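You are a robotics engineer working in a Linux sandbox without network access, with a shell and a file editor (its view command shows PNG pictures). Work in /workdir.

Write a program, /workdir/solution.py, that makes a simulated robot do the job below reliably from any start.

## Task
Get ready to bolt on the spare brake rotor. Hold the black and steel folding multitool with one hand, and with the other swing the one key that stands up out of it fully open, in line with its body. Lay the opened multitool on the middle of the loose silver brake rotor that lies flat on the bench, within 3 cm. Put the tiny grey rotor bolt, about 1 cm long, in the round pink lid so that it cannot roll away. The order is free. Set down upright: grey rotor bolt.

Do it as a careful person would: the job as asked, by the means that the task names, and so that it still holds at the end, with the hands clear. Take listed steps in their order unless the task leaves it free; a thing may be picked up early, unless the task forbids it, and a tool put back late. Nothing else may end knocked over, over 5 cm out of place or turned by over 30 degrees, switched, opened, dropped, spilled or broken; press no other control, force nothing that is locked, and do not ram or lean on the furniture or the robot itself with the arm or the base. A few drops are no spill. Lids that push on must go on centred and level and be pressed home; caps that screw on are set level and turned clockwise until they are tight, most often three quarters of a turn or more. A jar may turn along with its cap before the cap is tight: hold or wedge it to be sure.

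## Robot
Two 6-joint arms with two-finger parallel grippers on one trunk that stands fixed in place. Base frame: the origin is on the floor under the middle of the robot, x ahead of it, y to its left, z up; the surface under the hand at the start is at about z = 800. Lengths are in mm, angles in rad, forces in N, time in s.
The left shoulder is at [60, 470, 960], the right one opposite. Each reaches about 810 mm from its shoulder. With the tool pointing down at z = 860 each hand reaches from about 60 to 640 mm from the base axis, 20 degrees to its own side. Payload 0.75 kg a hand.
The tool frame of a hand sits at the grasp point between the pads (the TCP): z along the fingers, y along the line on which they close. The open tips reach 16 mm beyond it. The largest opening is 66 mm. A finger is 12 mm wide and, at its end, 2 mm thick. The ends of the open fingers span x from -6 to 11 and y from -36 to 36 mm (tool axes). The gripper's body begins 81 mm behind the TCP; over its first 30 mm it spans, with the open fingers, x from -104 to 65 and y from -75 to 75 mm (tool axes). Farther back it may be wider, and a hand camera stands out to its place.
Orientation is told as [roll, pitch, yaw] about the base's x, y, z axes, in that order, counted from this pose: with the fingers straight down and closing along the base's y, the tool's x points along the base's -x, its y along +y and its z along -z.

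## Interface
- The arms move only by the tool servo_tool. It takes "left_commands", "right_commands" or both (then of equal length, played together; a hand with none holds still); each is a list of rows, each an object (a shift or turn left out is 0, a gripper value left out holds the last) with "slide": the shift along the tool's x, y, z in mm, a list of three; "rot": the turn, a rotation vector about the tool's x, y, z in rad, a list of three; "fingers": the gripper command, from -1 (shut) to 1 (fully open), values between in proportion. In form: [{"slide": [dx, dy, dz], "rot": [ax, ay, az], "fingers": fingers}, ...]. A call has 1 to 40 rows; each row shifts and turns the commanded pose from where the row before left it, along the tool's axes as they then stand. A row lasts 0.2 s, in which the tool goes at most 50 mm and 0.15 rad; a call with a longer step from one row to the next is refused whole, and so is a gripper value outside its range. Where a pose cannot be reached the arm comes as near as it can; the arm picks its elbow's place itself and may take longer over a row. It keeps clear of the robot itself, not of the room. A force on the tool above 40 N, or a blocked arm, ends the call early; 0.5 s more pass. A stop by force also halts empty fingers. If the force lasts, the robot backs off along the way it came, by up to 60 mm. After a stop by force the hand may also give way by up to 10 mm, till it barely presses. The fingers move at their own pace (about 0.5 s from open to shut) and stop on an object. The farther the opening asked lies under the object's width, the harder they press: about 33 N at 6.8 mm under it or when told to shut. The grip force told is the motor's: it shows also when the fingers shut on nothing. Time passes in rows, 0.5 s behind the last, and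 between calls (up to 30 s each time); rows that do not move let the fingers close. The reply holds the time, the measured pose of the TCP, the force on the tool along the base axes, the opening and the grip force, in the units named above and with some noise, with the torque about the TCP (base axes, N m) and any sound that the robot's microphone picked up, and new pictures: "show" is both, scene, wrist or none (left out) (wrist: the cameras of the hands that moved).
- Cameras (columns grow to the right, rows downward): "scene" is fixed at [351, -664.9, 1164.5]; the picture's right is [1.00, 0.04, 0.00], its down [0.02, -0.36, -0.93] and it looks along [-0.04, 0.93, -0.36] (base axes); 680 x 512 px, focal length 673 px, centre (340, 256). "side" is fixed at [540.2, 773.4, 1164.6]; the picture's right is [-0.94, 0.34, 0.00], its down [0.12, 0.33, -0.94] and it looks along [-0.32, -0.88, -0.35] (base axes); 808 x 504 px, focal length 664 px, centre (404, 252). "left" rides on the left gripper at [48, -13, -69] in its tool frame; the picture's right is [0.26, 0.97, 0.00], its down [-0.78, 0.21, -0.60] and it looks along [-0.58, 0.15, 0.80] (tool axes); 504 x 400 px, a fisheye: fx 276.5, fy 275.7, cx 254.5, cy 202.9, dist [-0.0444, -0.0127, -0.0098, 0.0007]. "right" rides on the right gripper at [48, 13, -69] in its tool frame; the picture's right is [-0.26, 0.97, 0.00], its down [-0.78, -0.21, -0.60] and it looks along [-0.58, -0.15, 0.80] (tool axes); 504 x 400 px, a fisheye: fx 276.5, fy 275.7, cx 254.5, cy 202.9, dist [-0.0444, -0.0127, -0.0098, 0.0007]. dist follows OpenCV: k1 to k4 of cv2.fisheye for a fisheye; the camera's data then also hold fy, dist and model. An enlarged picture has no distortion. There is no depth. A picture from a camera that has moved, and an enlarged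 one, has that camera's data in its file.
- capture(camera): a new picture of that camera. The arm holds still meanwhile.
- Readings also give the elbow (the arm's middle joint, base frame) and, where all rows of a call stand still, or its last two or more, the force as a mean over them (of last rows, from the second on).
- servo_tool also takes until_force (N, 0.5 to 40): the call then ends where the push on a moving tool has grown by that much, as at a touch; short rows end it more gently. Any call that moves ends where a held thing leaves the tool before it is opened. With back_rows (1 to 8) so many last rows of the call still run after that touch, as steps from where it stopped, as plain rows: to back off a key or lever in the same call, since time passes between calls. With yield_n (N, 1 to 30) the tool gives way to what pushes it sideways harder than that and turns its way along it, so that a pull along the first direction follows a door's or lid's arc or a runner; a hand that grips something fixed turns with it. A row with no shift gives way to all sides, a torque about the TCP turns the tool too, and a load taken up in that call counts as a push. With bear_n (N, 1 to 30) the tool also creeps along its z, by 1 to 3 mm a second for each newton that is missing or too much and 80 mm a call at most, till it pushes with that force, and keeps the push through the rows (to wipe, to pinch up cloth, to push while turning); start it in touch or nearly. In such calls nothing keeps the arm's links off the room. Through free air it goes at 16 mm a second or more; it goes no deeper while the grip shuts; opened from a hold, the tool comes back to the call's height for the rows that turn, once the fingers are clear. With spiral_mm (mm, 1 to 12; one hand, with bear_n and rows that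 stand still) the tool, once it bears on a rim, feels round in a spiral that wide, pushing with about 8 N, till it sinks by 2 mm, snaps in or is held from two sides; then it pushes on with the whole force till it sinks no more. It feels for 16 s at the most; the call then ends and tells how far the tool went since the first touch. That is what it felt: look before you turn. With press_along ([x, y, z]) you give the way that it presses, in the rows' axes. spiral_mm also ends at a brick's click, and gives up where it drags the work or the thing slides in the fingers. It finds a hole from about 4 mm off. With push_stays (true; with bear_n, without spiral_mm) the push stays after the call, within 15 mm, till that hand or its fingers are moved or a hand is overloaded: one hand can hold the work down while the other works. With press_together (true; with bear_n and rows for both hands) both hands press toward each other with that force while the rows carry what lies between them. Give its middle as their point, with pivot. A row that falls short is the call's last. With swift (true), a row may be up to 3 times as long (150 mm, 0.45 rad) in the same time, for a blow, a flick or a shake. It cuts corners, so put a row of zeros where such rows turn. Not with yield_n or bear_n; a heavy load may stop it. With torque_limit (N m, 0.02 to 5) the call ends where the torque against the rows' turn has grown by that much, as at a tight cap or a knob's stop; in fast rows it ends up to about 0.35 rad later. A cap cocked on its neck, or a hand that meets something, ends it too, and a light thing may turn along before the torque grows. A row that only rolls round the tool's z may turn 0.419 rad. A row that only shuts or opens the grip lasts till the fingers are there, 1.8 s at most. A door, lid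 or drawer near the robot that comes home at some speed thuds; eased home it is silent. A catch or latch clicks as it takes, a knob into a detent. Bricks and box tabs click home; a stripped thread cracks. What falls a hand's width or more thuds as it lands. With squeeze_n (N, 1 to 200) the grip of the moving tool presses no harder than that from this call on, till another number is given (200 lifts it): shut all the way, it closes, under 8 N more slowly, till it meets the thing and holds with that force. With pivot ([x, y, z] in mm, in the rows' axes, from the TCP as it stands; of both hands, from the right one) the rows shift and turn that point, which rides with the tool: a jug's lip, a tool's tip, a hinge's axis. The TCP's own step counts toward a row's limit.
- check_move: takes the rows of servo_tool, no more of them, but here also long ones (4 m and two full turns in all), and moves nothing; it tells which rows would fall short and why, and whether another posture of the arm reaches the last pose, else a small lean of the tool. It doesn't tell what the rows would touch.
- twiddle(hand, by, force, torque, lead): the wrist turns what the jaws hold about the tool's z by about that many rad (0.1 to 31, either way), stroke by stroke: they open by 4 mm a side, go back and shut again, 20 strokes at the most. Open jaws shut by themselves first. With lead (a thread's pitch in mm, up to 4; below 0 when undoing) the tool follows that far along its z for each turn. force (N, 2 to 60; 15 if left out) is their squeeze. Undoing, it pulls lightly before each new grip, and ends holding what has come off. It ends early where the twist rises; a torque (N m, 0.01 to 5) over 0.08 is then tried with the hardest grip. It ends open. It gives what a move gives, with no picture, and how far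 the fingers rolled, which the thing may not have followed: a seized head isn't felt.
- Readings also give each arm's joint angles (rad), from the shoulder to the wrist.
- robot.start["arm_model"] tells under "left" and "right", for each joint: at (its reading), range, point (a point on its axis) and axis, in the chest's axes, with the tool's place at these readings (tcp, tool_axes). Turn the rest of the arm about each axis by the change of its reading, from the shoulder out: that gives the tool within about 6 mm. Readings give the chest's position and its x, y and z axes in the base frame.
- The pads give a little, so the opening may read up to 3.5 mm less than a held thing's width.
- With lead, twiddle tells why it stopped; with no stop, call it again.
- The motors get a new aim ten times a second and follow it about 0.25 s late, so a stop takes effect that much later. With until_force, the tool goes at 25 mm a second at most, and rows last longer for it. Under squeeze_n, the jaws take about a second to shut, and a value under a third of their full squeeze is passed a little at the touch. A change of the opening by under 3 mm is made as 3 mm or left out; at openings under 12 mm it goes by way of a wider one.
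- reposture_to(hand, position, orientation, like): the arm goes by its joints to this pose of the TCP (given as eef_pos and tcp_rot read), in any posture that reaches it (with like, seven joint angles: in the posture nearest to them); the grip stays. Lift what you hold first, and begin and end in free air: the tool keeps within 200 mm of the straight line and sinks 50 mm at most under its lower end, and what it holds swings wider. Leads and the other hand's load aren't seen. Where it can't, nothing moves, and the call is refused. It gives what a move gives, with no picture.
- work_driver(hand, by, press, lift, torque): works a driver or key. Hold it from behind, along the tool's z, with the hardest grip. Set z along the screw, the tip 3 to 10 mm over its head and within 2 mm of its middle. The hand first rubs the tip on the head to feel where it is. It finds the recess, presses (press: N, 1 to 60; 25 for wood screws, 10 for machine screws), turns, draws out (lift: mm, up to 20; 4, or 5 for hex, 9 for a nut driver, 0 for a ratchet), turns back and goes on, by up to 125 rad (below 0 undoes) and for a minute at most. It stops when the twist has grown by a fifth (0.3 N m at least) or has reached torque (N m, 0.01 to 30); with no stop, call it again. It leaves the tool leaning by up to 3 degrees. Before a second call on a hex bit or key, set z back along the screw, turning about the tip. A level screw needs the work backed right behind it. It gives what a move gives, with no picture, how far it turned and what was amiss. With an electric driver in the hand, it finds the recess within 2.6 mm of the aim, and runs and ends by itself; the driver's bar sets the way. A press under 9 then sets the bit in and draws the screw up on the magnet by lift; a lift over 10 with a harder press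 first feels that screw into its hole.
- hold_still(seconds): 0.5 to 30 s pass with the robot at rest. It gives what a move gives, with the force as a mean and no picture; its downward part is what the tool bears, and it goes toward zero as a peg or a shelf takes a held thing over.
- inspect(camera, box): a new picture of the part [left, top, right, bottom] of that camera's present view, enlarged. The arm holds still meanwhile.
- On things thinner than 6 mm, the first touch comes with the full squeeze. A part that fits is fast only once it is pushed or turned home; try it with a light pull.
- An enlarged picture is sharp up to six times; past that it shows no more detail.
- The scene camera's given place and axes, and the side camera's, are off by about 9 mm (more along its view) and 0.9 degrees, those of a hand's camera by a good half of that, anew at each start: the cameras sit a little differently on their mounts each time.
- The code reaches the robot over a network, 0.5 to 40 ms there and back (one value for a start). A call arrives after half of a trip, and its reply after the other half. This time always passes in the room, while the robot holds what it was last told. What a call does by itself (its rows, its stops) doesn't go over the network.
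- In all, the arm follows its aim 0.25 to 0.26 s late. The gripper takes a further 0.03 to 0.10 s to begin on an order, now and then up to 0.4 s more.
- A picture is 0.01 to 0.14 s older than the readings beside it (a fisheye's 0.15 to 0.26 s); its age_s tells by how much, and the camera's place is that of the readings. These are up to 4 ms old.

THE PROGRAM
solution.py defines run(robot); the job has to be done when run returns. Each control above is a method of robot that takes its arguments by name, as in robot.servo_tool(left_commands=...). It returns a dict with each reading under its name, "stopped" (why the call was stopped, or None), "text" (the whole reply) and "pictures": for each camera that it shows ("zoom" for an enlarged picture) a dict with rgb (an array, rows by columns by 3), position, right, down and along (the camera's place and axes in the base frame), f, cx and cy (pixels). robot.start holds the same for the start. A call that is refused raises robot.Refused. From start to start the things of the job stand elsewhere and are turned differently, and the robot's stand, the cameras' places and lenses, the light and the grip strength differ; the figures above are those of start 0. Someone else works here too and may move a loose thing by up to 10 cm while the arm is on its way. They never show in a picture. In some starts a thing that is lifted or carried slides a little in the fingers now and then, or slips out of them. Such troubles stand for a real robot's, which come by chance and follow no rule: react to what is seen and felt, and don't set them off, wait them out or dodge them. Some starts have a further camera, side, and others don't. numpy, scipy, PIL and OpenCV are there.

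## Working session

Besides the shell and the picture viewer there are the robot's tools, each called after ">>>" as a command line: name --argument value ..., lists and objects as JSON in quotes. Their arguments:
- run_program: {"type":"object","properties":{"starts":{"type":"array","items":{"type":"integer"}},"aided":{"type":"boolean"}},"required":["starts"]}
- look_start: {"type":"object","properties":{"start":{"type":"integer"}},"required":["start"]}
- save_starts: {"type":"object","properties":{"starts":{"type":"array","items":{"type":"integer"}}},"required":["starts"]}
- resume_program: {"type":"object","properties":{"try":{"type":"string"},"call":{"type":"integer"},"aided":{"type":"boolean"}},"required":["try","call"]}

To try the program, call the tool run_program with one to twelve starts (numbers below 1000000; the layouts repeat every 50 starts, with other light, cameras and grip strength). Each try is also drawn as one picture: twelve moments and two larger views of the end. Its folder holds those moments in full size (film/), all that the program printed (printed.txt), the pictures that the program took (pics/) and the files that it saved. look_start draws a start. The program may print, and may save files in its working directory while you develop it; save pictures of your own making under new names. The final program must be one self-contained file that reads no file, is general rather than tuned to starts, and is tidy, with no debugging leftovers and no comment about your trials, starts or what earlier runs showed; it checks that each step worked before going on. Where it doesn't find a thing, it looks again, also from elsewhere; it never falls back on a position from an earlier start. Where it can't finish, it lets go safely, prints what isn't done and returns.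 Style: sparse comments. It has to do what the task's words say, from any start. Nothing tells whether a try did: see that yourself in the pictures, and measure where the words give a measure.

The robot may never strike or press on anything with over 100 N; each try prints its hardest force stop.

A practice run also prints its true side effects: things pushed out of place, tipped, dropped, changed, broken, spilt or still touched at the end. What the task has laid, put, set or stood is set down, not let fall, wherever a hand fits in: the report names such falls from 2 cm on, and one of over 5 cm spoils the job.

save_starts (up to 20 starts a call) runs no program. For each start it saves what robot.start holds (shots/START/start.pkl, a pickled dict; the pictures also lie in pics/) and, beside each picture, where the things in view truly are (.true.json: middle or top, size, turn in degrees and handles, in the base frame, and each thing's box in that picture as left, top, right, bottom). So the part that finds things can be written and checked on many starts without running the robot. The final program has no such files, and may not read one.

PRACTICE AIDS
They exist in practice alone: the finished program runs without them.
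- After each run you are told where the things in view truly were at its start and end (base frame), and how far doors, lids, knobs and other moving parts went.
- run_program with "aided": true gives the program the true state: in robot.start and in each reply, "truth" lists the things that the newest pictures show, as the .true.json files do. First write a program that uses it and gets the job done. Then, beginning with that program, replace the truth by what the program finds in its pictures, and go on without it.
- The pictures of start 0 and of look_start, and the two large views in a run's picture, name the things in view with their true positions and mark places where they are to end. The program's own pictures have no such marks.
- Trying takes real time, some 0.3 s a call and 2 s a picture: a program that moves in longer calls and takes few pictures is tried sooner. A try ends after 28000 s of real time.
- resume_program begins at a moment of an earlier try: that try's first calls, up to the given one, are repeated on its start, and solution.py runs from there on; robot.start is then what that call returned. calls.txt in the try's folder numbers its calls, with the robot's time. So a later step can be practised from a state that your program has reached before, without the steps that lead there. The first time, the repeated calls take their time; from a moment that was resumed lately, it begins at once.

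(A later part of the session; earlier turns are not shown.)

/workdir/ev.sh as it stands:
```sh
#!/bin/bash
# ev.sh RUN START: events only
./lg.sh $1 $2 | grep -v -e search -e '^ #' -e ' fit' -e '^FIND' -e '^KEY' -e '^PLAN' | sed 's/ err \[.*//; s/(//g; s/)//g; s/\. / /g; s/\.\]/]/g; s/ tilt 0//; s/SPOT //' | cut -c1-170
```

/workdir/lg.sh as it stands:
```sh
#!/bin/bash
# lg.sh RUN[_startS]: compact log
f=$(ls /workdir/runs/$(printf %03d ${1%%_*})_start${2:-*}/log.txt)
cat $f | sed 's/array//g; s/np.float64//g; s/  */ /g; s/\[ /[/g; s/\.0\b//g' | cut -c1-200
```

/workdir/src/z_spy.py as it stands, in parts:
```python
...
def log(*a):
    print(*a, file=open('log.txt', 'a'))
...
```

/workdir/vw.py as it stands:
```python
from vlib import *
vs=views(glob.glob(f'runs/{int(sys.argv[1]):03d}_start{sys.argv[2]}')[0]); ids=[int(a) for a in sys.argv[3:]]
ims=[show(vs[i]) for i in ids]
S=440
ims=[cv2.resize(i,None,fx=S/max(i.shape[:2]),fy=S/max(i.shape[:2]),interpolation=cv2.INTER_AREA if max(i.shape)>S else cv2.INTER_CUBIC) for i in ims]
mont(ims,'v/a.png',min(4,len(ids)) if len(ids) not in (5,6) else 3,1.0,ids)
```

>>> run_program --starts '[1,4,7,10,14,21,24,30]' --aided true

```text
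start 1: the program ran to its end; ended at 355 s after 260 calls; force stops 0; side effects: none; picture: runs/036_start1/film.png
truly, at the start (base frame, mm): folding multitool middle [496.0, -168.0, 807.0], turned -90.0 degrees; star key middle [504.0, -194.0, 821.0], turned to 70.0 degrees (shut 0.0, open 180.0); slotted brake rotor middle [311.0, 91.0, 801.0], turned -8.0 degrees; spare bolt middle [420.0, -346.0, 805.0], turned -136.0 degrees; pink lid top [328.0, -135.0, 802.0], turned -68.0 degrees; pink tub lid middle [328.0, -135.0, 806.0], turned -68.0 degrees; four millimetre key middle [488.0, -153.0, 807.0], turned to -0.0 degrees (shut 0.0, open 180.0); five millimetre key middle [499.0, -156.0, 807.0], turned to -0.0 degrees (shut 0.0, open 180.0); thinnest hex key middle [509.0, -146.0, 807.0], turned to -0.0 degrees (shut 0.0, open 180.0); three millimetre key middle [482.0, -187.0, 807.0], turned to -0.0 degrees (shut 0.0, open 180.0); cross-head key middle [493.0, -186.0, 807.0], turned to -0.0 degrees (shut 0.0, open 180.0); pink rag middle [624.0, -474.0, 816.0], its own corners [[625.0, -324.0, 803.0], [603.0, -574.0, 803.0], [605.0, -617.0, 806.0], [737.0, -409.0, 808.0]], 38% lying open
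truly, at the end (base frame, mm): folding multitool middle [496.0, -168.0, 807.0], turned -90.0 degrees; star key middle [504.0, -194.0, 821.0], turned to 70.0 degrees (shut 0.0, open 180.0); slotted brake rotor middle [311.0, 91.0, 801.0], turned -8.0 degrees; spare bolt middle [315.0, -141.0, 807.0], turned 150.0 degrees; pink lid top [330.0, -132.0, 802.0], turned -67.0 degrees; pink tub lid middle [330.0, -132.0, 806.0], turned -67.0 degrees; three millimetre key middle [482.0, -187.0, 807.0], turned to -0.0 degrees (shut 0.0, open 180.0); four millimetre key middle [488.0, -153.0, 807.0], turned to -0.0 degrees (shut 0.0, open 180.0); cross-head key middle [493.0, -186.0, 807.0], turned to -0.0 degrees (shut 0.0, open 180.0); five millimetre key middle [499.0, -156.0, 807.0], turned to -0.0 degrees (shut 0.0, open 180.0); thinnest hex key middle [509.0, -146.0, 807.0], turned to -0.0 degrees (shut 0.0, open 180.0); green star driver middle [380.0, 779.0, 806.0], turned -90.0 degrees
truly, parts that move: star key turns from 0 (shut) to 180 (open) degrees: 70 at the start, 70 to 70 on the way, 70 at the end; four millimetre key turns from 0 (shut) to 180 (open) degrees: -0 at the start, -0 to -0 on the way, -0 at the end; five millimetre key turns from 0 (shut) to 180 (open) degrees: -0 at the start, -0 to -0 on the way, -0 at the end; thinnest hex key turns from 0 (shut) to 180 (open) degrees: -0 at the start, -0 to -0 on the way, -0 at the end; three millimetre key turns from 0 (shut) to 180 (open) degrees: -0 at the start, -0 to -0 on the way, -0 at the end; cross-head key turns from 0 (shut) to 180 (open) degrees: -0 at the start, -0 to -0 on the way, -0 at the end; pliers handle turns from 0 (shut) to 32 (open) degrees: 0 at the start, 0 to 0 on the way, 0 at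 the end

start 4: the program ran to its end; ended at 533 s after 386 calls; force stops 0; side effects: none; picture: runs/036_start4/film.png
truly, at the start (base frame, mm): folding multitool middle [501.0, 53.0, 807.0], turned -90.0 degrees; star key middle [509.0, 27.0, 821.0], turned to 70.0 degrees (shut 0.0, open 180.0); slotted brake rotor middle [389.0, 299.0, 801.0], turned 148.0 degrees; spare bolt middle [507.0, -63.0, 805.0], turned -177.0 degrees; pink lid top [301.0, -39.0, 802.0], turned 178.0 degrees; pink tub lid middle [301.0, -39.0, 806.0], turned 178.0 degrees; four millimetre key middle [493.0, 68.0, 807.0], turned to -0.0 degrees (shut 0.0, open 180.0); five millimetre key middle [504.0, 65.0, 807.0], turned to -0.0 degrees (shut 0.0, open 180.0); three millimetre key middle [488.0, 34.0, 807.0], turned to -0.0 degrees (shut 0.0, open 180.0); thinnest hex key middle [515.0, 75.0, 807.0], turned to -0.0 degrees (shut 0.0, open 180.0); cross-head key middle [498.0, 35.0, 807.0], turned to -0.0 degrees (shut 0.0, open 180.0)
truly, at the end (base frame, mm): folding multitool middle [501.0, 53.0, 807.0], turned -90.0 degrees; star key middle [509.0, 27.0, 821.0], turned to 70.0 degrees (shut 0.0, open 180.0); slotted brake rotor middle [389.0, 299.0, 801.0], turned 148.0 degrees; spare bolt middle [297.0, -52.0, 807.0], turned -88.0 degrees; pink lid top [308.0, -31.0, 802.0], turned 178.0 degrees; pink tub lid middle [308.0, -31.0, 806.0], turned 178.0 degrees; three millimetre key middle [488.0, 34.0, 807.0], turned to -0.0 degrees (shut 0.0, open 180.0); cross-head key middle [498.0, 35.0, 807.0], turned to -0.0 degrees (shut 0.0, open 180.0); four millimetre key middle [493.0, 68.0, 807.0], turned to -0.0 degrees (shut 0.0, open 180.0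); five millimetre key middle [504.0, 65.0, 807.0], turned to -0.0 degrees (shut 0.0, open 180.0); thinnest hex key middle [515.0, 75.0, 807.0], turned to -0.0 degrees (shut 0.0, open 180.0); green star driver middle [380.0, 829.0, 806.0], turned -90.0 degrees
truly, parts that move: star key turns from 0 (shut) to 180 (open) degrees: 70 at the start, 70 to 70 on the way, 70 at the end; four millimetre key turns from 0 (shut) to 180 (open) degrees: -0 at the start, -0 to -0 on the way, -0 at the end; five millimetre key turns from 0 (shut) to 180 (open) degrees: -0 at the start, -0 to -0 on the way, -0 at the end; three millimetre key turns from 0 (shut) to 180 (open) degrees: -0 at the start, -0 to -0 on the way, -0 at the end; thinnest hex key turns from 0 (shut) to 180 (open) degrees: -0 at the start, -0 to -0 on the way, -0 at the end; cross-head key turns from 0 (shut) to 180 (open) degrees: -0 at the start, -0 to -0 on the way, -0 at the end; pliers handle turns from 0 (shut) to 32 (open) degrees: 0 at the start, 0 to 0 on the way, 0 at the end

start 7: the program ran to its end; ended at 528 s after 366 calls; force stops 0; side effects: none; picture: runs/036_start7/film.png
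truly, at the start (base frame, mm): folding multitool middle [435.0, -182.0, 807.0], turned -90.0 degrees; star key middle [443.0, -208.0, 821.0], turned to 70.0 degrees (shut 0.0, open 180.0); slotted brake rotor middle [375.0, 214.0, 801.0], turned 65.0 degrees; spare bolt middle [537.0, -181.0, 805.0], turned -167.0 degrees; pink lid top [315.0, -9.0, 802.0], turned 170.0 degrees; pink tub lid middle [315.0, -9.0, 806.0], turned 170.0 degrees; cross-head key middle [432.0, -200.0, 807.0], turned to -0.0 degrees (shut 0.0, open 180.0); three millimetre key middle [421.0, -201.0, 807.0], turned to -0.0 degrees (shut 0.0, open 180.0); five millimetre key middle [438.0, -169.0, 807.0], turned to -0.0 degrees (shut 0.0, open 180.0); four millimetre key middle [427.0, -167.0, 807.0], turned to -0.0 degrees (shut 0.0, open 180.0); thinnest hex key middle [448.0, -160.0, 807.0], turned to -0.0 degrees (shut 0.0, open 180.0); pink rag middle [624.0, -474.0, 816.0], its own corners [[625.0, -324.0, 803.0], [603.0, -574.0, 803.0], [605.0, -617.0, 806.0], [737.0, -409.0, 808.0]], 38% lying open; combination pliers middle [761.0, -407.0, 805.0], turned -173.0 degrees; pliers handle middle [757.0, -425.0, 805.0], turned to 0.0 degrees (shut 0.0, open 32.0); headset top cap middle [762.0, -495.0, 803.0], turned -90.0 degrees; long cap bolt middle [786.0, -449.0, 803.0], turned -167.0 degrees
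truly, at the end (base frame, mm): folding multitool middle [435.0, -181.0, 807.0], turned -90.0 degrees; star key middle [443.0, -206.0, 821.0], turned to 68.3 degrees (shut 0.0, open 180.0); slotted brake rotor middle [375.0, 214.0, 801.0], turned 65.0 degrees; spare bolt middle [302.0, -29.0, 807.0], turned 9.0 degrees; pink lid top [310.0, -10.0, 802.0], turned 170.0 degrees; pink tub lid middle [310.0, -10.0, 806.0], turned 170.0 degrees; four millimetre key middle [427.0, -166.0, 807.0], turned to -0.0 degrees (shut 0.0, open 180.0); five millimetre key middle [437.0, -168.0, 807.0], turned to -0.0 degrees (shut 0.0, open 180.0); thinnest hex key middle [448.0, -159.0, 807.0], turned to -0.0 degrees (shut 0.0, open 180.0); three millimetre key middle [421.0, -200.0, 807.0], turned to -0.0 degrees (shut 0.0, open 180.0); cross-head key middle [432.0, -199.0, 807.0], turned to -0.0 degrees (shut 0.0, open 180.0); green star driver middle [380.0, 779.0, 806.0], turned -90.0 degrees
truly, parts that move: star key turns from 0 (shut) to 180 (open) degrees: 70 at the start, 68.3 to 70 on the way, 68.3 at the end; cross-head key turns from 0 (shut) to 180 (open) degrees: -0 at the start, -0 to -0 on the way, -0 at the end; three millimetre key turns from 0 (shut) to 180 (open) degrees: -0 at the start, -0 to -0 on the way, -0 at the end; five millimetre key turns from 0 (shut) to 180 (open) degrees: -0 at the start, -0 to -0 on the way, -0 at the end; four millimetre key turns from 0 (shut) to 180 (open) degrees: -0 at the start, -0 to -0 on the way, -0 at the end; thinnest hex key turns from 0 (shut) to 180 (open) degrees: -0 at the start, -0 to -0 on the way, -0 at the end; pliers handle turns from 0 (shut) to 32 (open) degrees: 0 at the start, 0 to 0 on the way, 0 at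 the end; inner race turns from 0 (shut) to 360 (open) degrees: 0 at the start, 0 to 0 on the way, 0 at the end

start 10: the program ran to its end; ended at 395 s after 285 calls; force stops 0; side effects: none; picture: runs/036_start10/film.png
truly, at the start (base frame, mm): folding multitool middle [481.0, -94.0, 807.0], turned -90.0 degrees; star key middle [489.0, -120.0, 821.0], turned to 70.0 degrees (shut 0.0, open 180.0); slotted brake rotor middle [487.0, 210.0, 801.0], turned -132.0 degrees; spare bolt middle [429.0, -254.0, 805.0], turned -153.0 degrees; pink lid top [311.0, -140.0, 802.0], turned 0.0 degrees; four millimetre key middle [473.0, -79.0, 807.0], turned to -0.0 degrees (shut 0.0, open 180.0); pink tub lid middle [311.0, -140.0, 806.0], turned 0.0 degrees; five millimetre key middle [484.0, -81.0, 807.0], turned to -0.0 degrees (shut 0.0, open 180.0); thinnest hex key middle [494.0, -72.0, 807.0], turned to -0.0 degrees (shut 0.0, open 180.0); three millimetre key middle [467.0, -113.0, 807.0], turned to -0.0 degrees (shut 0.0, open 180.0); cross-head key middle [478.0, -112.0, 807.0], turned to -0.0 degrees (shut 0.0, open 180.0); pink rag middle [624.0, -424.0, 816.0], its own corners [[625.0, -274.0, 803.0], [603.0, -524.0, 803.0], [605.0, -567.0, 806.0], [737.0, -359.0, 808.0]], 38% lying open; combination pliers middle [761.0, -357.0, 805.0], turned -173.0 degrees; pliers handle middle [757.0, -375.0, 805.0], turned to 0.0 degrees (shut 0.0, open 32.0)
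truly, at the end (base frame, mm): folding multitool middle [481.0, -94.0, 807.0], turned -90.0 degrees; star key middle [489.0, -120.0, 821.0], turned to 70.0 degrees (shut 0.0, open 180.0); slotted brake rotor middle [487.0, 210.0, 801.0], turned -132.0 degrees; spare bolt middle [297.0, -168.0, 807.0], turned -37.0 degrees; pink lid top [309.0, -148.0, 802.0], turned 0.0 degrees; pink tub lid middle [309.0, -148.0, 806.0], turned 0.0 degrees; three millimetre key middle [467.0, -113.0, 807.0], turned to -0.0 degrees (shut 0.0, open 180.0); cross-head key middle [478.0, -112.0, 807.0], turned to -0.0 degrees (shut 0.0, open 180.0); four millimetre key middle [473.0, -79.0, 807.0], turned to -0.0 degrees (shut 0.0, open 180.0); five millimetre key middle [484.0, -81.0, 807.0], turned to -0.0 degrees (shut 0.0, open 180.0); thinnest hex key middle [494.0, -72.0, 807.0], turned to -0.0 degrees (shut 0.0, open 180.0); green star driver middle [380.0, 829.0, 806.0], turned -90.0 degrees
truly, parts that move: star key turns from 0 (shut) to 180 (open) degrees: 70 at the start, 70 to 70 on the way, 70 at the end; four millimetre key turns from 0 (shut) to 180 (open) degrees: -0 at the start, -0 to -0 on the way, -0 at the end; five millimetre key turns from 0 (shut) to 180 (open) degrees: -0 at the start, -0 to -0 on the way, -0 at the end; thinnest hex key turns from 0 (shut) to 180 (open) degrees: -0 at the start, -0 to -0 on the way, -0 at the end; three millimetre key turns from 0 (shut) to 180 (open) degrees: -0 at the start, -0 to -0 on the way, -0 at the end; cross-head key turns from 0 (shut) to 180 (open) degrees: -0 at the start, -0 to -0 on the way, -0 at the end; pliers handle turns from 0 (shut) to 32 (open) degrees: 0 at the start, 0 to 0 on the way, 0 at the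 end

start 14: the program ran to its end; ended at 622 s after 437 calls; force stops 0; side effects: spare bolt tipped; picture: runs/036_start14/film.png
truly, at the start (base frame, mm): folding multitool middle [591.0, -39.0, 807.0], turned -90.0 degrees; star key middle [599.0, -65.0, 821.0], turned to 70.0 degrees (shut 0.0, open 180.0); slotted brake rotor middle [528.0, 150.0, 801.0], turned 8.0 degrees; spare bolt middle [374.0, -250.0, 805.0], turned 33.0 degrees; pink lid top [416.0, -80.0, 802.0], turned 2.0 degrees; pink tub lid middle [416.0, -80.0, 806.0], turned 2.0 degrees; four millimetre key middle [583.0, -24.0, 807.0], turned to -0.0 degrees (shut 0.0, open 180.0); three millimetre key middle [577.0, -58.0, 807.0], turned to -0.0 degrees (shut 0.0, open 180.0); five millimetre key middle [594.0, -27.0, 807.0], turned to -0.0 degrees (shut 0.0, open 180.0); thinnest hex key middle [604.0, -18.0, 807.0], turned to -0.0 degrees (shut 0.0, open 180.0); cross-head key middle [588.0, -57.0, 807.0], turned to -0.0 degrees (shut 0.0, open 180.0)
truly, at the end (base frame, mm): folding multitool middle [591.0, -39.0, 807.0], turned -90.0 degrees; star key middle [599.0, -65.0, 821.0], turned to 70.0 degrees (shut 0.0, open 180.0); slotted brake rotor middle [528.0, 150.0, 801.0], turned 8.0 degrees; spare bolt middle [448.0, -185.0, 803.0], turned 15.0 degrees; pink lid top [422.0, -78.0, 802.0], turned 1.0 degrees; pink tub lid middle [422.0, -78.0, 806.0], turned 1.0 degrees; three millimetre key middle [577.0, -58.0, 807.0], turned to -0.0 degrees (shut 0.0, open 180.0); cross-head key middle [588.0, -57.0, 807.0], turned to -0.0 degrees (shut 0.0, open 180.0); four millimetre key middle [583.0, -24.0, 807.0], turned to -0.0 degrees (shut 0.0, open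 180.0); five millimetre key middle [594.0, -27.0, 807.0], turned to -0.0 degrees (shut 0.0, open 180.0); thinnest hex key middle [604.0, -18.0, 807.0], turned to -0.0 degrees (shut 0.0, open 180.0); green star driver middle [430.0, 779.0, 806.0], turned -90.0 degrees; pink rag middle [674.0, -474.0, 816.0], its own corners [[675.0, -324.0, 803.0], [653.0, -574.0, 803.0], [655.0, -617.0, 806.0], [787.0, -409.0, 808.0]], 38% lying open
truly, parts that move: star key turns from 0 (shut) to 180 (open) degrees: 70 at the start, 70 to 70 on the way, 70 at the end; four millimetre key turns from 0 (shut) to 180 (open) degrees: -0 at the start, -0 to -0 on the way, -0 at the end; three millimetre key turns from 0 (shut) to 180 (open) degrees: -0 at the start, -0 to -0 on the way, -0 at the end; five millimetre key turns from 0 (shut) to 180 (open) degrees: -0 at the start, -0 to -0 on the way, -0 at the end; thinnest hex key turns from 0 (shut) to 180 (open) degrees: -0 at the start, -0 to -0 on the way, -0 at the end; cross-head key turns from 0 (shut) to 180 (open) degrees: -0 at the start, -0 to -0 on the way, -0 at the end; pliers handle turns from 0 (shut) to 32 (open) degrees: 0 at the start, 0 to 0 on the way, 0 at the end

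start 21: the program ran to its end; ended at 380 s after 276 calls; force stops 0; side effects: none; picture: runs/036_start21/film.png
truly, at the start (base frame, mm): folding multitool middle [569.0, 2.0, 807.0], turned -90.0 degrees; star key middle [577.0, -24.0, 821.0], turned to 70.0 degrees (shut 0.0, open 180.0); slotted brake rotor middle [377.0, 136.0, 801.0], turned 105.0 degrees; spare bolt middle [404.0, -262.0, 805.0], turned -160.0 degrees; pink lid top [391.0, -100.0, 802.0], turned -33.0 degrees; pink tub lid middle [391.0, -100.0, 806.0], turned -33.0 degrees; four millimetre key middle [561.0, 17.0, 807.0], turned to -0.0 degrees (shut 0.0, open 180.0); five millimetre key middle [572.0, 15.0, 807.0], turned to -0.0 degrees (shut 0.0, open 180.0); three millimetre key middle [556.0, -17.0, 807.0], turned to -0.0 degrees (shut 0.0, open 180.0); thinnest hex key middle [582.0, 24.0, 807.0], turned to -0.0 degrees (shut 0.0, open 180.0); cross-head key middle [566.0, -16.0, 807.0], turned to -0.0 degrees (shut 0.0, open 180.0)
truly, at the end (base frame, mm): folding multitool middle [569.0, 2.0, 807.0], turned -90.0 degrees; star key middle [577.0, -24.0, 821.0], turned to 70.0 degrees (shut 0.0, open 180.0); slotted brake rotor middle [377.0, 136.0, 801.0], turned 105.0 degrees; spare bolt middle [378.0, -116.0, 807.0], turned -159.0 degrees; pink lid top [392.0, -100.0, 802.0], turned -33.0 degrees; pink tub lid middle [392.0, -100.0, 806.0], turned -33.0 degrees; three millimetre key middle [556.0, -17.0, 807.0], turned to -0.0 degrees (shut 0.0, open 180.0); cross-head key middle [566.0, -16.0, 807.0], turned to -0.0 degrees (shut 0.0, open 180.0); four millimetre key middle [561.0, 17.0, 807.0], turned to -0.0 degrees (shut 0.0, open 180.0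); five millimetre key middle [572.0, 15.0, 807.0], turned to -0.0 degrees (shut 0.0, open 180.0); thinnest hex key middle [582.0, 24.0, 807.0], turned to -0.0 degrees (shut 0.0, open 180.0); green star driver middle [430.0, 779.0, 806.0], turned -90.0 degrees
truly, parts that move: star key turns from 0 (shut) to 180 (open) degrees: 70 at the start, 70 to 70 on the way, 70 at the end; four millimetre key turns from 0 (shut) to 180 (open) degrees: -0 at the start, -0 to -0 on the way, -0 at the end; five millimetre key turns from 0 (shut) to 180 (open) degrees: -0 at the start, -0 to -0 on the way, -0 at the end; three millimetre key turns from 0 (shut) to 180 (open) degrees: -0 at the start, -0 to -0 on the way, -0 at the end; thinnest hex key turns from 0 (shut) to 180 (open) degrees: -0 at the start, -0 to -0 on the way, -0 at the end; cross-head key turns from 0 (shut) to 180 (open) degrees: -0 at the start, -0 to -0 on the way, -0 at the end; pliers handle turns from 0 (shut) to 32 (open) degrees: 0 at the start, 0 to 0 on the way, 0 at the end

start 24: the program ran to its end; ended at 437 s after 312 calls; force stops 0; side effects: none; picture: runs/036_start24/film.png
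truly, at the start (base frame, mm): folding multitool middle [531.0, 43.0, 807.0], turned -90.0 degrees; star key middle [539.0, 17.0, 821.0], turned to 70.0 degrees (shut 0.0, open 180.0); slotted brake rotor middle [431.0, 194.0, 801.0], turned 142.0 degrees; spare bolt middle [415.0, -281.0, 805.0], turned 124.0 degrees; pink lid top [355.0, -53.0, 802.0], turned 80.0 degrees; pink tub lid middle [355.0, -53.0, 806.0], turned 80.0 degrees; three millimetre key middle [518.0, 24.0, 807.0], turned to -0.0 degrees (shut 0.0, open 180.0); cross-head key middle [528.0, 25.0, 807.0], turned to -0.0 degrees (shut 0.0, open 180.0); four millimetre key middle [523.0, 58.0, 807.0], turned to -0.0 degrees (shut 0.0, open 180.0); five millimetre key middle [534.0, 56.0, 807.0], turned to -0.0 degrees (shut 0.0, open 180.0); thinnest hex key middle [544.0, 65.0, 807.0], turned to -0.0 degrees (shut 0.0, open 180.0)
truly, at the end (base frame, mm): folding multitool middle [531.0, 43.0, 807.0], turned -90.0 degrees; star key middle [539.0, 17.0, 821.0], turned to 70.0 degrees (shut 0.0, open 180.0); slotted brake rotor middle [431.0, 194.0, 801.0], turned 142.0 degrees; spare bolt middle [343.0, -67.0, 807.0], turned -62.0 degrees; pink lid top [359.0, -50.0, 802.0], turned 80.0 degrees; pink tub lid middle [359.0, -50.0, 806.0], turned 80.0 degrees; three millimetre key middle [518.0, 24.0, 807.0], turned to -0.0 degrees (shut 0.0, open 180.0); cross-head key middle [528.0, 25.0, 807.0], turned to -0.0 degrees (shut 0.0, open 180.0); four millimetre key middle [523.0, 58.0, 807.0], turned to -0.0 degrees (shut 0.0, open 180.0); five millimetre key middle [534.0, 56.0, 807.0], turned to -0.0 degrees (shut 0.0, open 180.0); thinnest hex key middle [544.0, 65.0, 807.0], turned to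 -0.0 degrees (shut 0.0, open 180.0); green star driver middle [380.0, 829.0, 806.0], turned -90.0 degrees
truly, parts that move: star key turns from 0 (shut) to 180 (open) degrees: 70 at the start, 70 to 70 on the way, 70 at the end; three millimetre key turns from 0 (shut) to 180 (open) degrees: -0 at the start, -0 to -0 on the way, -0 at the end; cross-head key turns from 0 (shut) to 180 (open) degrees: -0 at the start, -0 to -0 on the way, -0 at the end; four millimetre key turns from 0 (shut) to 180 (open) degrees: -0 at the start, -0 to -0 on the way, -0 at the end; five millimetre key turns from 0 (shut) to 180 (open) degrees: -0 at the start, -0 to -0 on the way, -0 at the end; thinnest hex key turns from 0 (shut) to 180 (open) degrees: -0 at the start, -0 to -0 on the way, -0 at the end; pliers handle turns from 0 (shut) to 32 (open) degrees: 0 at the start, 0 to 0 on the way, 0 at the end; inner race turns from 0 (shut) to 360 (open) degrees: 0 at the start, 0 to 0 on the way, 0 at the end

start 30: the program ran to its end; ended at 463 s after 337 calls; force stops 0; side effects: none; picture: runs/036_start30/film.png
truly, at the start (base frame, mm): folding multitool middle [511.0, 162.0, 807.0], turned -90.0 degrees; star key middle [519.0, 136.0, 821.0], turned to 70.0 degrees (shut 0.0, open 180.0); slotted brake rotor middle [373.0, 310.0, 801.0], turned 175.0 degrees; spare bolt middle [315.0, -169.0, 805.0], turned 68.0 degrees; pink lid top [334.0, -6.0, 802.0], turned -99.0 degrees; pink tub lid middle [334.0, -6.0, 806.0], turned -99.0 degrees; four millimetre key middle [503.0, 177.0, 807.0], turned to -0.0 degrees (shut 0.0, open 180.0); thinnest hex key middle [525.0, 183.0, 807.0], turned to -0.0 degrees (shut 0.0, open 180.0); five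 millimetre key middle [514.0, 174.0, 807.0], turned to -0.0 degrees (shut 0.0, open 180.0); three millimetre key middle [498.0, 143.0, 807.0], turned to -0.0 degrees (shut 0.0, open 180.0); cross-head key middle [508.0, 144.0, 807.0], turned to -0.0 degrees (shut 0.0, open 180.0); pink rag middle [624.0, -374.0, 816.0], its own corners [[625.0, -224.0, 803.0], [603.0, -474.0, 803.0], [605.0, -517.0, 806.0], [737.0, -309.0, 808.0]], 38% lying open
truly, at the end (base frame, mm): folding multitool middle [511.0, 162.0, 807.0], turned -90.0 degrees; star key middle [519.0, 136.0, 821.0], turned to 70.0 degrees (shut 0.0, open 180.0); slotted brake rotor middle [373.0, 310.0, 801.0], turned 175.0 degrees; spare bolt middle [325.0, -23.0, 807.0], turned 156.0 degrees; pink lid top [335.0, -4.0, 802.0], turned -99.0 degrees; pink tub lid middle [335.0, -4.0, 806.0], turned -99.0 degrees; three millimetre key middle [498.0, 143.0, 807.0], turned to -0.0 degrees (shut 0.0, open 180.0); cross-head key middle [508.0, 144.0, 807.0], turned to -0.0 degrees (shut 0.0, open 180.0); four millimetre key middle [503.0, 177.0, 807.0], turned to -0.0 degrees (shut 0.0, open 180.0); five millimetre key middle [514.0, 174.0, 807.0], turned to -0.0 degrees (shut 0.0, open 180.0); thinnest hex key middle [525.0, 183.0, 807.0], turned to -0.0 degrees (shut 0.0, open 180.0)
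truly, parts that move: star key turns from 0 (shut) to 180 (open) degrees: 70 at the start, 70 to 70 on the way, 70 at the end; four millimetre key turns from 0 (shut) to 180 (open) degrees: -0 at the start, -0 to -0 on the way, -0 at the end; thinnest hex key turns from 0 (shut) to 180 (open) degrees: -0 at the start, -0 to -0 on the way, -0 at the end; five millimetre key turns from 0 (shut) to 180 (open) degrees: -0 at the start, -0 to -0 on the way, -0 at the end; three millimetre key turns from 0 (shut) to 180 (open) degrees: -0 at the start, -0 to -0 on the way, -0 at the end; cross-head key turns from 0 (shut) to 180 (open) degrees: -0 at the start, -0 to -0 on the way, -0 at the end
```

```bash
cd /workdir; cat > st.sh <<'E'
#!/bin/bash
for f in runs/$(printf %03d $1)_start*/log.txt; do echo "== $f"; grep -e '^CASE' -e '^RESULT' -e '^TROUBLE' -e '^SCRAMBLE F' -e '^TAKE' -e '> plan_bolt' -e Traceback $f | sed 's/\.0\b//g; s/ lid true.*tilt 0//; s/  */ /g' | awk '/plan_bolt/{p=$3 $4; next} /^TAKE/{if(c)printf "   take %s %s %s\n",$2,$4,p; next} /^CASE/{c=1} /^RESULT/{c=0} {print substr($0,1,110)}'; done
E
chmod +x st.sh; ./st.sh 36
```

```text
== runs/036_start1/log.txt
CASE 0 true [383, -405, 803] yaw -171 tilt 74
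   take #70 right [1.71,-0.52]
RESULT 0 true [315, -143, 807] yaw 175 tilt 0 troubles 0 calls 53
CASE 1 true [388, -297, 803] yaw 91 tilt 74
   take #152 right [-0.12,-0.52]
RESULT 1 true [319, -158, 807] yaw -122 tilt 0 troubles 0 calls 50
CASE 2 true [396, -275, 803] yaw 165 tilt 74
   take #235 right [1.93,-0.52]
RESULT 2 true [315, -141, 807] yaw 150 tilt 0 troubles 0 calls 51
== runs/036_start10/log.txt
CASE 0 true [491, -274, 803] yaw 89 tilt 74
   take #80 right [-0.65,-0.52]
RESULT 0 true [298, -162, 807] yaw -88 tilt 0 troubles 0 calls 54
CASE 1 true [360, -324, 803] yaw 12 tilt 74
   take #173 right [5.56,0.66]
RESULT 1 true [303, -163, 807] yaw 23 tilt 0 troubles 0 calls 60
CASE 2 true [372, -314, 803] yaw 173 tilt 74
   take #260 right [-1.04,-0.52]
RESULT 2 true [297, -168, 807] yaw -37 tilt 0 troubles 0 calls 53
== runs/036_start14/log.txt
CASE 0 true [423, -334, 803] yaw -23 tilt 74
   take #70 right [0.51,-0.52]
RESULT 0 true [404, -98, 807] yaw 91 tilt 0 troubles 0 calls 54
CASE 1 true [333, -170, 803] yaw 164 tilt 74
   take #164 right [1.29,0.17]
   take #212 right [1.85,0.66]
   take #264 right [1.13,0.17]
   take #318 right [6.01,0.66]
RESULT 1 true [409, -94, 807] yaw -39 tilt 0 troubles 0 calls 209
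CASE 2 true [448, -185, 803] yaw 15 tilt 74
TROUBLE the bolt is no longer where it was
TROUBLE there is no way to take the bolt
TROUBLE the bolt is no longer where it was
TROUBLE the bolt is no longer where it was
TROUBLE there is no way to take the bolt
RESULT FAILED 2 true [448, -185, 803] yaw 15 tilt 74
== runs/036_start21/log.txt
CASE 0 true [482, -308, 803] yaw 100 tilt 74
   take #75 right [-0.43,-0.52]
RESULT 0 true [384, -121, 807] yaw 150 tilt 0 troubles 0 calls 51
CASE 1 true [505, -267, 803] yaw 9 tilt 74
   take #167 right [1.62,0.79]
RESULT 1 true [375, -118, 807] yaw -97 tilt 0 troubles 0 calls 54
CASE 2 true [315, -271, 803] yaw -29 tilt 74
   take #253 right [1.72,-0.63]
RESULT 2 true [378, -116, 807] yaw -159 tilt 0 troubles 0 calls 52
== runs/036_start24/log.txt
CASE 0 true [342, -290, 803] yaw 19 tilt 74
   take #72 right [1.87,0.79]
RESULT 0 true [344, -70, 807] yaw -96 tilt 0 troubles 0 calls 51
CASE 1 true [491, -295, 803] yaw -110 tilt 74
   take #156 right [0.27,0.17]
   take #203 right [6,0.66]
RESULT 1 true [345, -68, 807] yaw -15 tilt 0 troubles 0 calls 96
CASE 2 true [453, -329, 803] yaw -138 tilt 74
   take #286 right [-0.96,-0.63]
RESULT 2 true [343, -67, 807] yaw -62 tilt 0 troubles 0 calls 53
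== runs/036_start30/log.txt
CASE 0 true [254, -96, 803] yaw 64 tilt 74
   take #76 right [0.27,-0.35]
RESULT 0 true [324, -33, 807] yaw 46 tilt 0 troubles 0 calls 60
CASE 1 true [263, -146, 803] yaw -15 tilt 74
   take #170 right [0.7,-0.52]
RESULT 1 true [328, -23, 807] yaw 103 tilt 0 troubles 0 calls 57
CASE 2 true [247, -169, 803] yaw 172 tilt 74
   take #265 right [2.08,0.17]
   take #314 right [2.11,0.66]
RESULT 2 true [325, -23, 807] yaw 156 tilt 0 troubles 0 calls 98
== runs/036_start4/log.txt
CASE 0 true [445, -72, 803] yaw 155 tilt 74
   take #74 right [0.49,0.17]
   take #121 right [2.38,0.66]
RESULT 0 true [295, -50, 807] yaw -48 tilt 0 troubles 0 calls 96
CASE 1 true [452, -38, 803] yaw 56 tilt 74
   take #222 left [5.81,0.66]
RESULT 1 true [292, -13, 807] yaw 124 tilt 0 troubles 0 calls 72
CASE 2 true [442, -107, 803] yaw 165 tilt 74
   take #312 right [1.35,0.17]
   take #363 right [2.06,0.66]
RESULT 2 true [297, -52, 807] yaw -88 tilt 0 troubles 0 calls 103
== runs/036_start7/log.txt
CASE 0 true [564, -253, 803] yaw -132 tilt 74
   take #72 right [1.8,0.17]
   take #121 right [2.08,0.66]
RESULT 0 true [302, -24, 807] yaw -94 tilt 0 troubles 0 calls 102
CASE 1 true [557, -269, 803] yaw -40 tilt 74
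   take #206 right [1.53,0.17]
   take #259 right [2.07,0.66]
RESULT 1 true [299, -25, 807] yaw -54 tilt 0 troubles 0 calls 104
CASE 2 true [495, -232, 803] yaw 33 tilt 74
   take #340 right [2.25,-0.52]
RESULT 2 true [302, -29, 807] yaw 9 tilt 0 troubles 0 calls 51
```

```bash
cd /workdir; ./ev.sh 36 14 | sed -n '/^CASE 2/,$p' | head -50; echo; ./ev.sh 36 14 | sed -n '/^CASE 1/,/^RESULT 1/p' | grep -v "pink lid" | head -90
```

```text
CASE 2 true [448, -185, 803] yaw 15 tilt 74 lid true [422, -78, 806] yaw 1
BOLT_STEP #375 t515
 right pink lid [410.9, -72.1, 800 ], 0, 0 true [422, -78, 806] yaw 1
 right bolt [439 , -174.8, 804.3], 98, 74 true [448, -185, 803] yaw 15 tilt 74
 -> plan_bolt [1.71, 0.89]
 right bolt None true [448, -185, 803] yaw 15 tilt 74
TROUBLE the bolt is no longer where it was
RECOVER #385 t530
BOLT_STEP #391 t542
 right pink lid [409.7, -72.3, 800 ], 0, 0 true [422, -78, 806] yaw 1
 right bolt [438.5, -174.1, 804.3], 98, 74 true [448, -185, 803] yaw 15 tilt 74
TROUBLE there is no way to take the bolt
RECOVER #396 t549
BOLT_STEP #401 t558
 right pink lid [410 , -71.2, 800 ], 0, 0 true [422, -78, 806] yaw 1
 right bolt [439.7, -174.4, 804.3], 97, 74 true [448, -185, 803] yaw 15 tilt 74
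 -> plan_bolt [1.95, 0.89]
 right bolt None true [448, -185, 803] yaw 15 tilt 74
TROUBLE the bolt is no longer where it was
RECOVER #410 t574
BOLT_STEP #416 t587
 right pink lid [411 , -71.1, 800 ], 0, 0 true [422, -78, 806] yaw 1
 right bolt [438.7, -174.4, 804.3], 98, 74 true [448, -185, 803] yaw 15 tilt 74
 -> plan_bolt [1.7, 0.89]
 right bolt None true [448, -185, 803] yaw 15 tilt 74
TROUBLE the bolt is no longer where it was
RECOVER #426 t603
BOLT_STEP #432 t615
 right pink lid [411.5, -71.8, 800 ], 0, 0 true [422, -78, 806] yaw 1
 right bolt [438.5, -173.7, 804.3], 97, 74 true [448, -185, 803] yaw 15 tilt 74
TROUBLE there is no way to take the bolt
GIVING UP
RESULT FAILED 2 true [448, -185, 803] yaw 15 tilt 74

CASE 1 true [333, -170, 803] yaw 164 tilt 74 lid true [416, -80, 806] yaw 2
BOLT_STEP #132 t192
 right bolt [323.6, -161.7, 804.3], 86, 74 true [333, -170, 803] yaw 164 tilt 74
 -> plan_bolt [1.5, 0.54]
 right bolt [323.6, -164.5, 804.3], 74, 74 true [333, -170, 803] yaw 164 tilt 74
 -> plan_bolt [1.29, 0.17]
 right bolt [323.1, -163.6, 804.3], 75, 74 true [333, -170, 803] yaw 164 tilt 74
 right bolt [322.6, -164 , 804.3], 78, 74 true [333, -170, 803] yaw 164 tilt 74
FEEL_FLOOR #148 t211 [322.9 -162.7 801 ] 800
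 right bolt [322.9, -163.5, 804.3], 82, 74 true [333, -170, 803] yaw 164 tilt 74
TAKE #164 t228 right bolt [322.9 -163.5 804.3] 
CARRY #165 t231 right [390.2 -89.6 804.4]
 HELD v56 [0.5] change [3.5 -0.2 0.6] [0.5 -5.2 -0.7] [0.9 -0 -2.1] at [390.4 -89.1 824.7] 173 74.1 true [405, -95, 823] yaw -109 tilt 72
CARRY #170 t240 right [384.3 -93.7 804.4]
 HELD v59 [0.64] change [4.1 -0.5 0.9] [3.9 -7.2 -0.1] [0.9 -0 -2.1] at [384.3 -92.6 827.7] -66 74.4 true [395, -95, 826] yaw 11 tilt 73
PUT_DOWN #175 t253 right [392.5 -92.9 804.4]
MOVED spare bolt [394, -95, 826] [402, -94, 811] 72
MOVED spare bolt [402, -94, 811] [402, -95, 806] 72
MOVED spare bolt [402, -95, 806] [405, -93, 805] 73
 -> bolt_step None
BOLT_STEP #182 t265
 right bolt [395.2, -89.6, 806.3], -76, 74 true [405, -93, 805] yaw 11 tilt 74
 -> plan_bolt [1.81, 0.66]
 right bolt [394.8, -92.1, 806.3], -74, 74 true [405, -93, 805] yaw 11 tilt 74
 -> plan_bolt [1.85, 0.66]
 right bolt [395.1, -92.9, 806.3], -74, 74 true [405, -93, 805] yaw 11 tilt 74
 right bolt [395.3, -94.2, 806.3], -75, 74 true [405, -93, 805] yaw 11 tilt 74
FEEL_FLOOR #200 t289 [394.3 -90.8 805.7] 802
MOVED pink tub lid [416, -80, 806] [418, -78, 806] 0
 right bolt [396.1, -91.2, 806.3], -76, 74 true [406, -91, 805] yaw 11 tilt 74
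TAKE #212 t302 right bolt [396.1 -91.2 806.3] 
MOVED spare bolt [405, -93, 805] [406, -90, 806] 74
MOVED pink tub lid [418, -78, 806] [424, -75, 806] 0
CARRY #213 t304 right [391.5 -90 807.6]
 HELD v73 [0.65] change [-0.4 0.5 -3.1] [14.4 1 -0.8] [1.4 -0.3 -2.6] at [390.6 -90.3 828.6] 138 14.9 true [401, -97, 823] yaw -103 tilt 31
CARRY #218 t313 right [397.3 -88.3 807.8]
 HELD v76 [0.63] change [0.4 -0.7 -3.2] [6.9 -0.3 -0.2] [1.4 -0.3 -2.6] at [397.6 -89.2 829.8] 159 4.2 true [408, -95, 824] yaw -83 tilt 20
PUT_DOWN #222 t315 right [397.6 -86.5 807.8]
MOVED spare bolt [408, -95, 824] [409, -92, 811] 20
MOVED spare bolt [409, -92, 811] [409, -93, 808] 20
MOVED spare bolt [409, -93, 808] [411, -89, 805] 74
 -> bolt_step None
BOLT_STEP #229 t324
 right bolt [402.2, -79.2, 806.3], 66, 74 true [411, -89, 805] yaw -61 tilt 74
 -> plan_bolt [1.15, 0.17]
 right bolt [401 , -80.3, 806.3], 65, 74 true [411, -89, 805] yaw -61 tilt 74
 -> plan_bolt [1.13, 0.17]
 right bolt [401.3, -80.9, 806.3], 64, 74 true [411, -89, 805] yaw -61 tilt 74
 right bolt [400.6, -81.1, 806.3], 65, 74 true [411, -89, 805] yaw -61 tilt 74
FEEL_FLOOR #245 t342 [401.1 -79.9 803 ] 802
 right bolt [401.3, -80 , 806.3], 63, 74 true [411, -88, 805] yaw -61 tilt 74
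TAKE #264 t361 right bolt [401.3 -80 806.3] 
CARRY #265 t363 right [398.2 -85.7 803.6]
 HELD v90 [0.66] change [3.3 -0.4 1 ] [0.8 -5.1 0.9] [-0.5 0 -2.6] at [398.5 -86.3 824.7] 164 74.1 true [413, -93, 824] yaw 42 tilt 73
CARRY #270 t372 right [392.5 -87.1 803.6]
 HELD v93 [0.75] change [3.3 -0.3 0.9] [0.5 -5.8 0.9] [-0.5 0 -2.6] at [393.8 -86.8 826.5] 163 74 true [409, -93, 826] yaw 41 tilt 73
PUT_DOWN #274 t376 right [391.6 -87.9 803.6]
MOVED spare bolt [409, -93, 826] [405, -96, 812] 73
MOVED spare bolt [406, -93, 815] [405, -94, 810] 73
MOVED spare bolt [408, -94, 813] [404, -93, 810] 73
MOVED spare bolt [406, -94, 813] [406, -94, 808] 73
MOVED spare bolt [406, -94, 808] [407, -94, 805] 73
MOVED spare bolt [407, -94, 805] [406, -97, 805] 74
 -> bolt_step None
BOLT_STEP #288 t396
 right bolt [393.1, -89.7, 806.3], 163, 74 true [406, -97, 805] yaw 39 tilt 74
 -> plan_bolt [5.98, 0.66]
 right bolt [389.8, -90.2, 806.3], 164, 74 true [406, -97, 805] yaw 39 tilt 74
 -> plan_bolt [6.01, 0.66]
 right bolt [389.1, -89.8, 806.3], 163, 74 true [406, -97, 805] yaw 39 tilt 74
 right bolt [387.9, -90.5, 806.3], 164, 74 true [406, -97, 805] yaw 39 tilt 74
FEEL_FLOOR #306 t420 [391.4 -91.5 805.7] 802
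 right bolt [391.3, -91.3, 806.3], 163, 74 true [407, -97, 805] yaw 39 tilt 74
TAKE #318 t433 right bolt [391.3 -91.3 806.3] 
CARRY #319 t436 right [398.4 -87.4 808.6]
MOVED pink tub lid [424, -75, 806] [423, -78, 806] 0
 HELD v107 [0.72] change [1.3 0.3 -0.7] [-0.4 -2 1.6] [2.1 0 -0.9] at [398 -88.8 828 ] 123 0.6 true [409, -93, 823] yaw -39 tilt 2
CARRY #324 t442 right [398.1 -91.4 808.6]
 HELD v110 [0.73] change [1.3 0.2 -0.7] [-0.3 -2.3 1.4] [2.1 0 -0.9] at [398.2 -89.9 830.4] 123 0.1 true [409, -94, 826] yaw -39 tilt 3
PUT_DOWN #328 t444 right [397.4 -91.7 808.6]
MOVED spare bolt [409, -94, 826] [407, -95, 811] 2
MOVED spare bolt [407, -95, 811] [411, -95, 808] 3
 -> bolt_step None
BOLT_STEP #335 t453
 right bolt [399.2, -87.1, 810.6], -2, 0 true [409, -94, 807] yaw -39
 -> bolt_step True
RESULT 1 true [409, -94, 807] yaw -39 lid true [423, -77, 806] yaw 2 tilt 0 troubles 0 calls 209
```

```bash
cd /workdir; ./lg.sh 36 14 | sed -n '/^CASE 2/,$p' | grep -e search -e fit | head -12; cat t16.py
```

```text
 search v126 pink lid r35 0.0s [0.91, 0, 0, 0]
 search v126 pink lid r35 0.0s [0.92, 0, 0, 0]
 search v126 pink lid r35 0.0s [0.9, 0, 0, 0]
 fit v126 pink lid 0.99 by [-4.8 -4.8 4.7] to [410.7 -72.3 800.7] yaw -0 tilt 0.1 []
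 search v127 bolt r35 0.1s [0.8, 0.27, 0.22, 0.19]
 fit v128 bolt 0.44 by [-0.5 -0. -0. ] to [439. -174.8 804.3] yaw 98 tilt 72.8 []
 search v129 bolt r20 0.0s [0.29, 0.24, 0.17, 0.15]
 search v129 bolt r12 0.0s [0.24]
 fit v130 bolt 0.42 by [0.4 -1.4 0.2] to [438.2 -177.3 804.5] yaw 93 tilt 71.3 []
 fit v131 bolt 0.12 by [1.2 -0.2 -0.1] to [424.1 -194.7 804.2] yaw 85 tilt 74.3 []
 search v132 pink lid r35 0.0s [0.92, 0, 0, 0]
 search v132 pink lid r35 0.0s [0.93, 0, 0, 0]
from vlib import *
import sys
class R:
    Refused=ValueError
    def reposture_to(s,**k): raise ValueError
def job(s):
    r=R(); r.start=start(s); J=M.Job.__new__(M.Job)
    J.left,J.right=M.Arm(r,'left',M.ROTOR),M.Arm(r,'right',M.LID); J.left.other,J.right.other=J.right,J.left
    B=J.bench=M.Bench.__new__(M.Bench); B.known={}; T=truth(s)
    P=lambda n:np.array(T[n]['centre'],float)
    B.known[M.LID]=M.Pose(M.on_bench(P('pink tub lid') if 'pink tub lid' in T else P('pink lid')))
    B.known[M.ROTOR]=M.Pose(M.on_bench(P('slotted brake rotor')))
    B.known[M.MULTITOOL]=M.flat(M.on_bench(P('folding multitool'))+7*M.UP,-np.pi/2)
    B.known[M.BOLT]=B.known[M.LID].moved([-15,-15,10])
    return J
def one(s):
    J=job(s); b=J.bench.known[M.MULTITOOL]; pls=J.work_places()
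    rob=lambda b:max(J.work_cost(M.flat(b.p+d,b.yaw+y)) for d in ([10,0,0],[-10,0,0],[0,10,0],[0,-10,0]) for y in (-.07,.07))
    arm,grip,place=J.plan_shift(b,pls); pl=place; th=J.bench.cost(arm,M.body_grip(pl,grip[0],round(grip[1]/np.pi)*np.pi,grip[2]),50,[M.MULTITOOL]); fr=J.bench.cost(arm,M.body_grip(b,*grip),58,[M.MULTITOOL])
    return f'{s} lid {J.bench.known[M.LID].p[:2].astype(int)} mt {b.p[:2].astype(int)} cost {J.work_cost(b):.2f} -> {pl.p[:2].astype(int)} {np.degrees(pl.yaw):.0f} {J.work_cost(pl):.2f} best {pls[0][0]:.2f} rob {rob(pl):.2f} from {fr:.2f} there {th:.2f} {arm.name[0]} {np.round(grip,2)} {np.degrees(place.yaw):.0f}'
if __name__=='__main__':
    from multiprocessing import Pool
    import os
    print(os.cpu_count())
    for l in Pool().map(one,range(50)):
        if max(float(x) for x in __import__('re').findall(r'(?:rob|from|there) (\S+)',l))>0.7: print(l)
```

```bash
cd /workdir; python3 vw.py 36 14 128 129 130 73 76 59 >/dev/null
```

```text
(no output)
```

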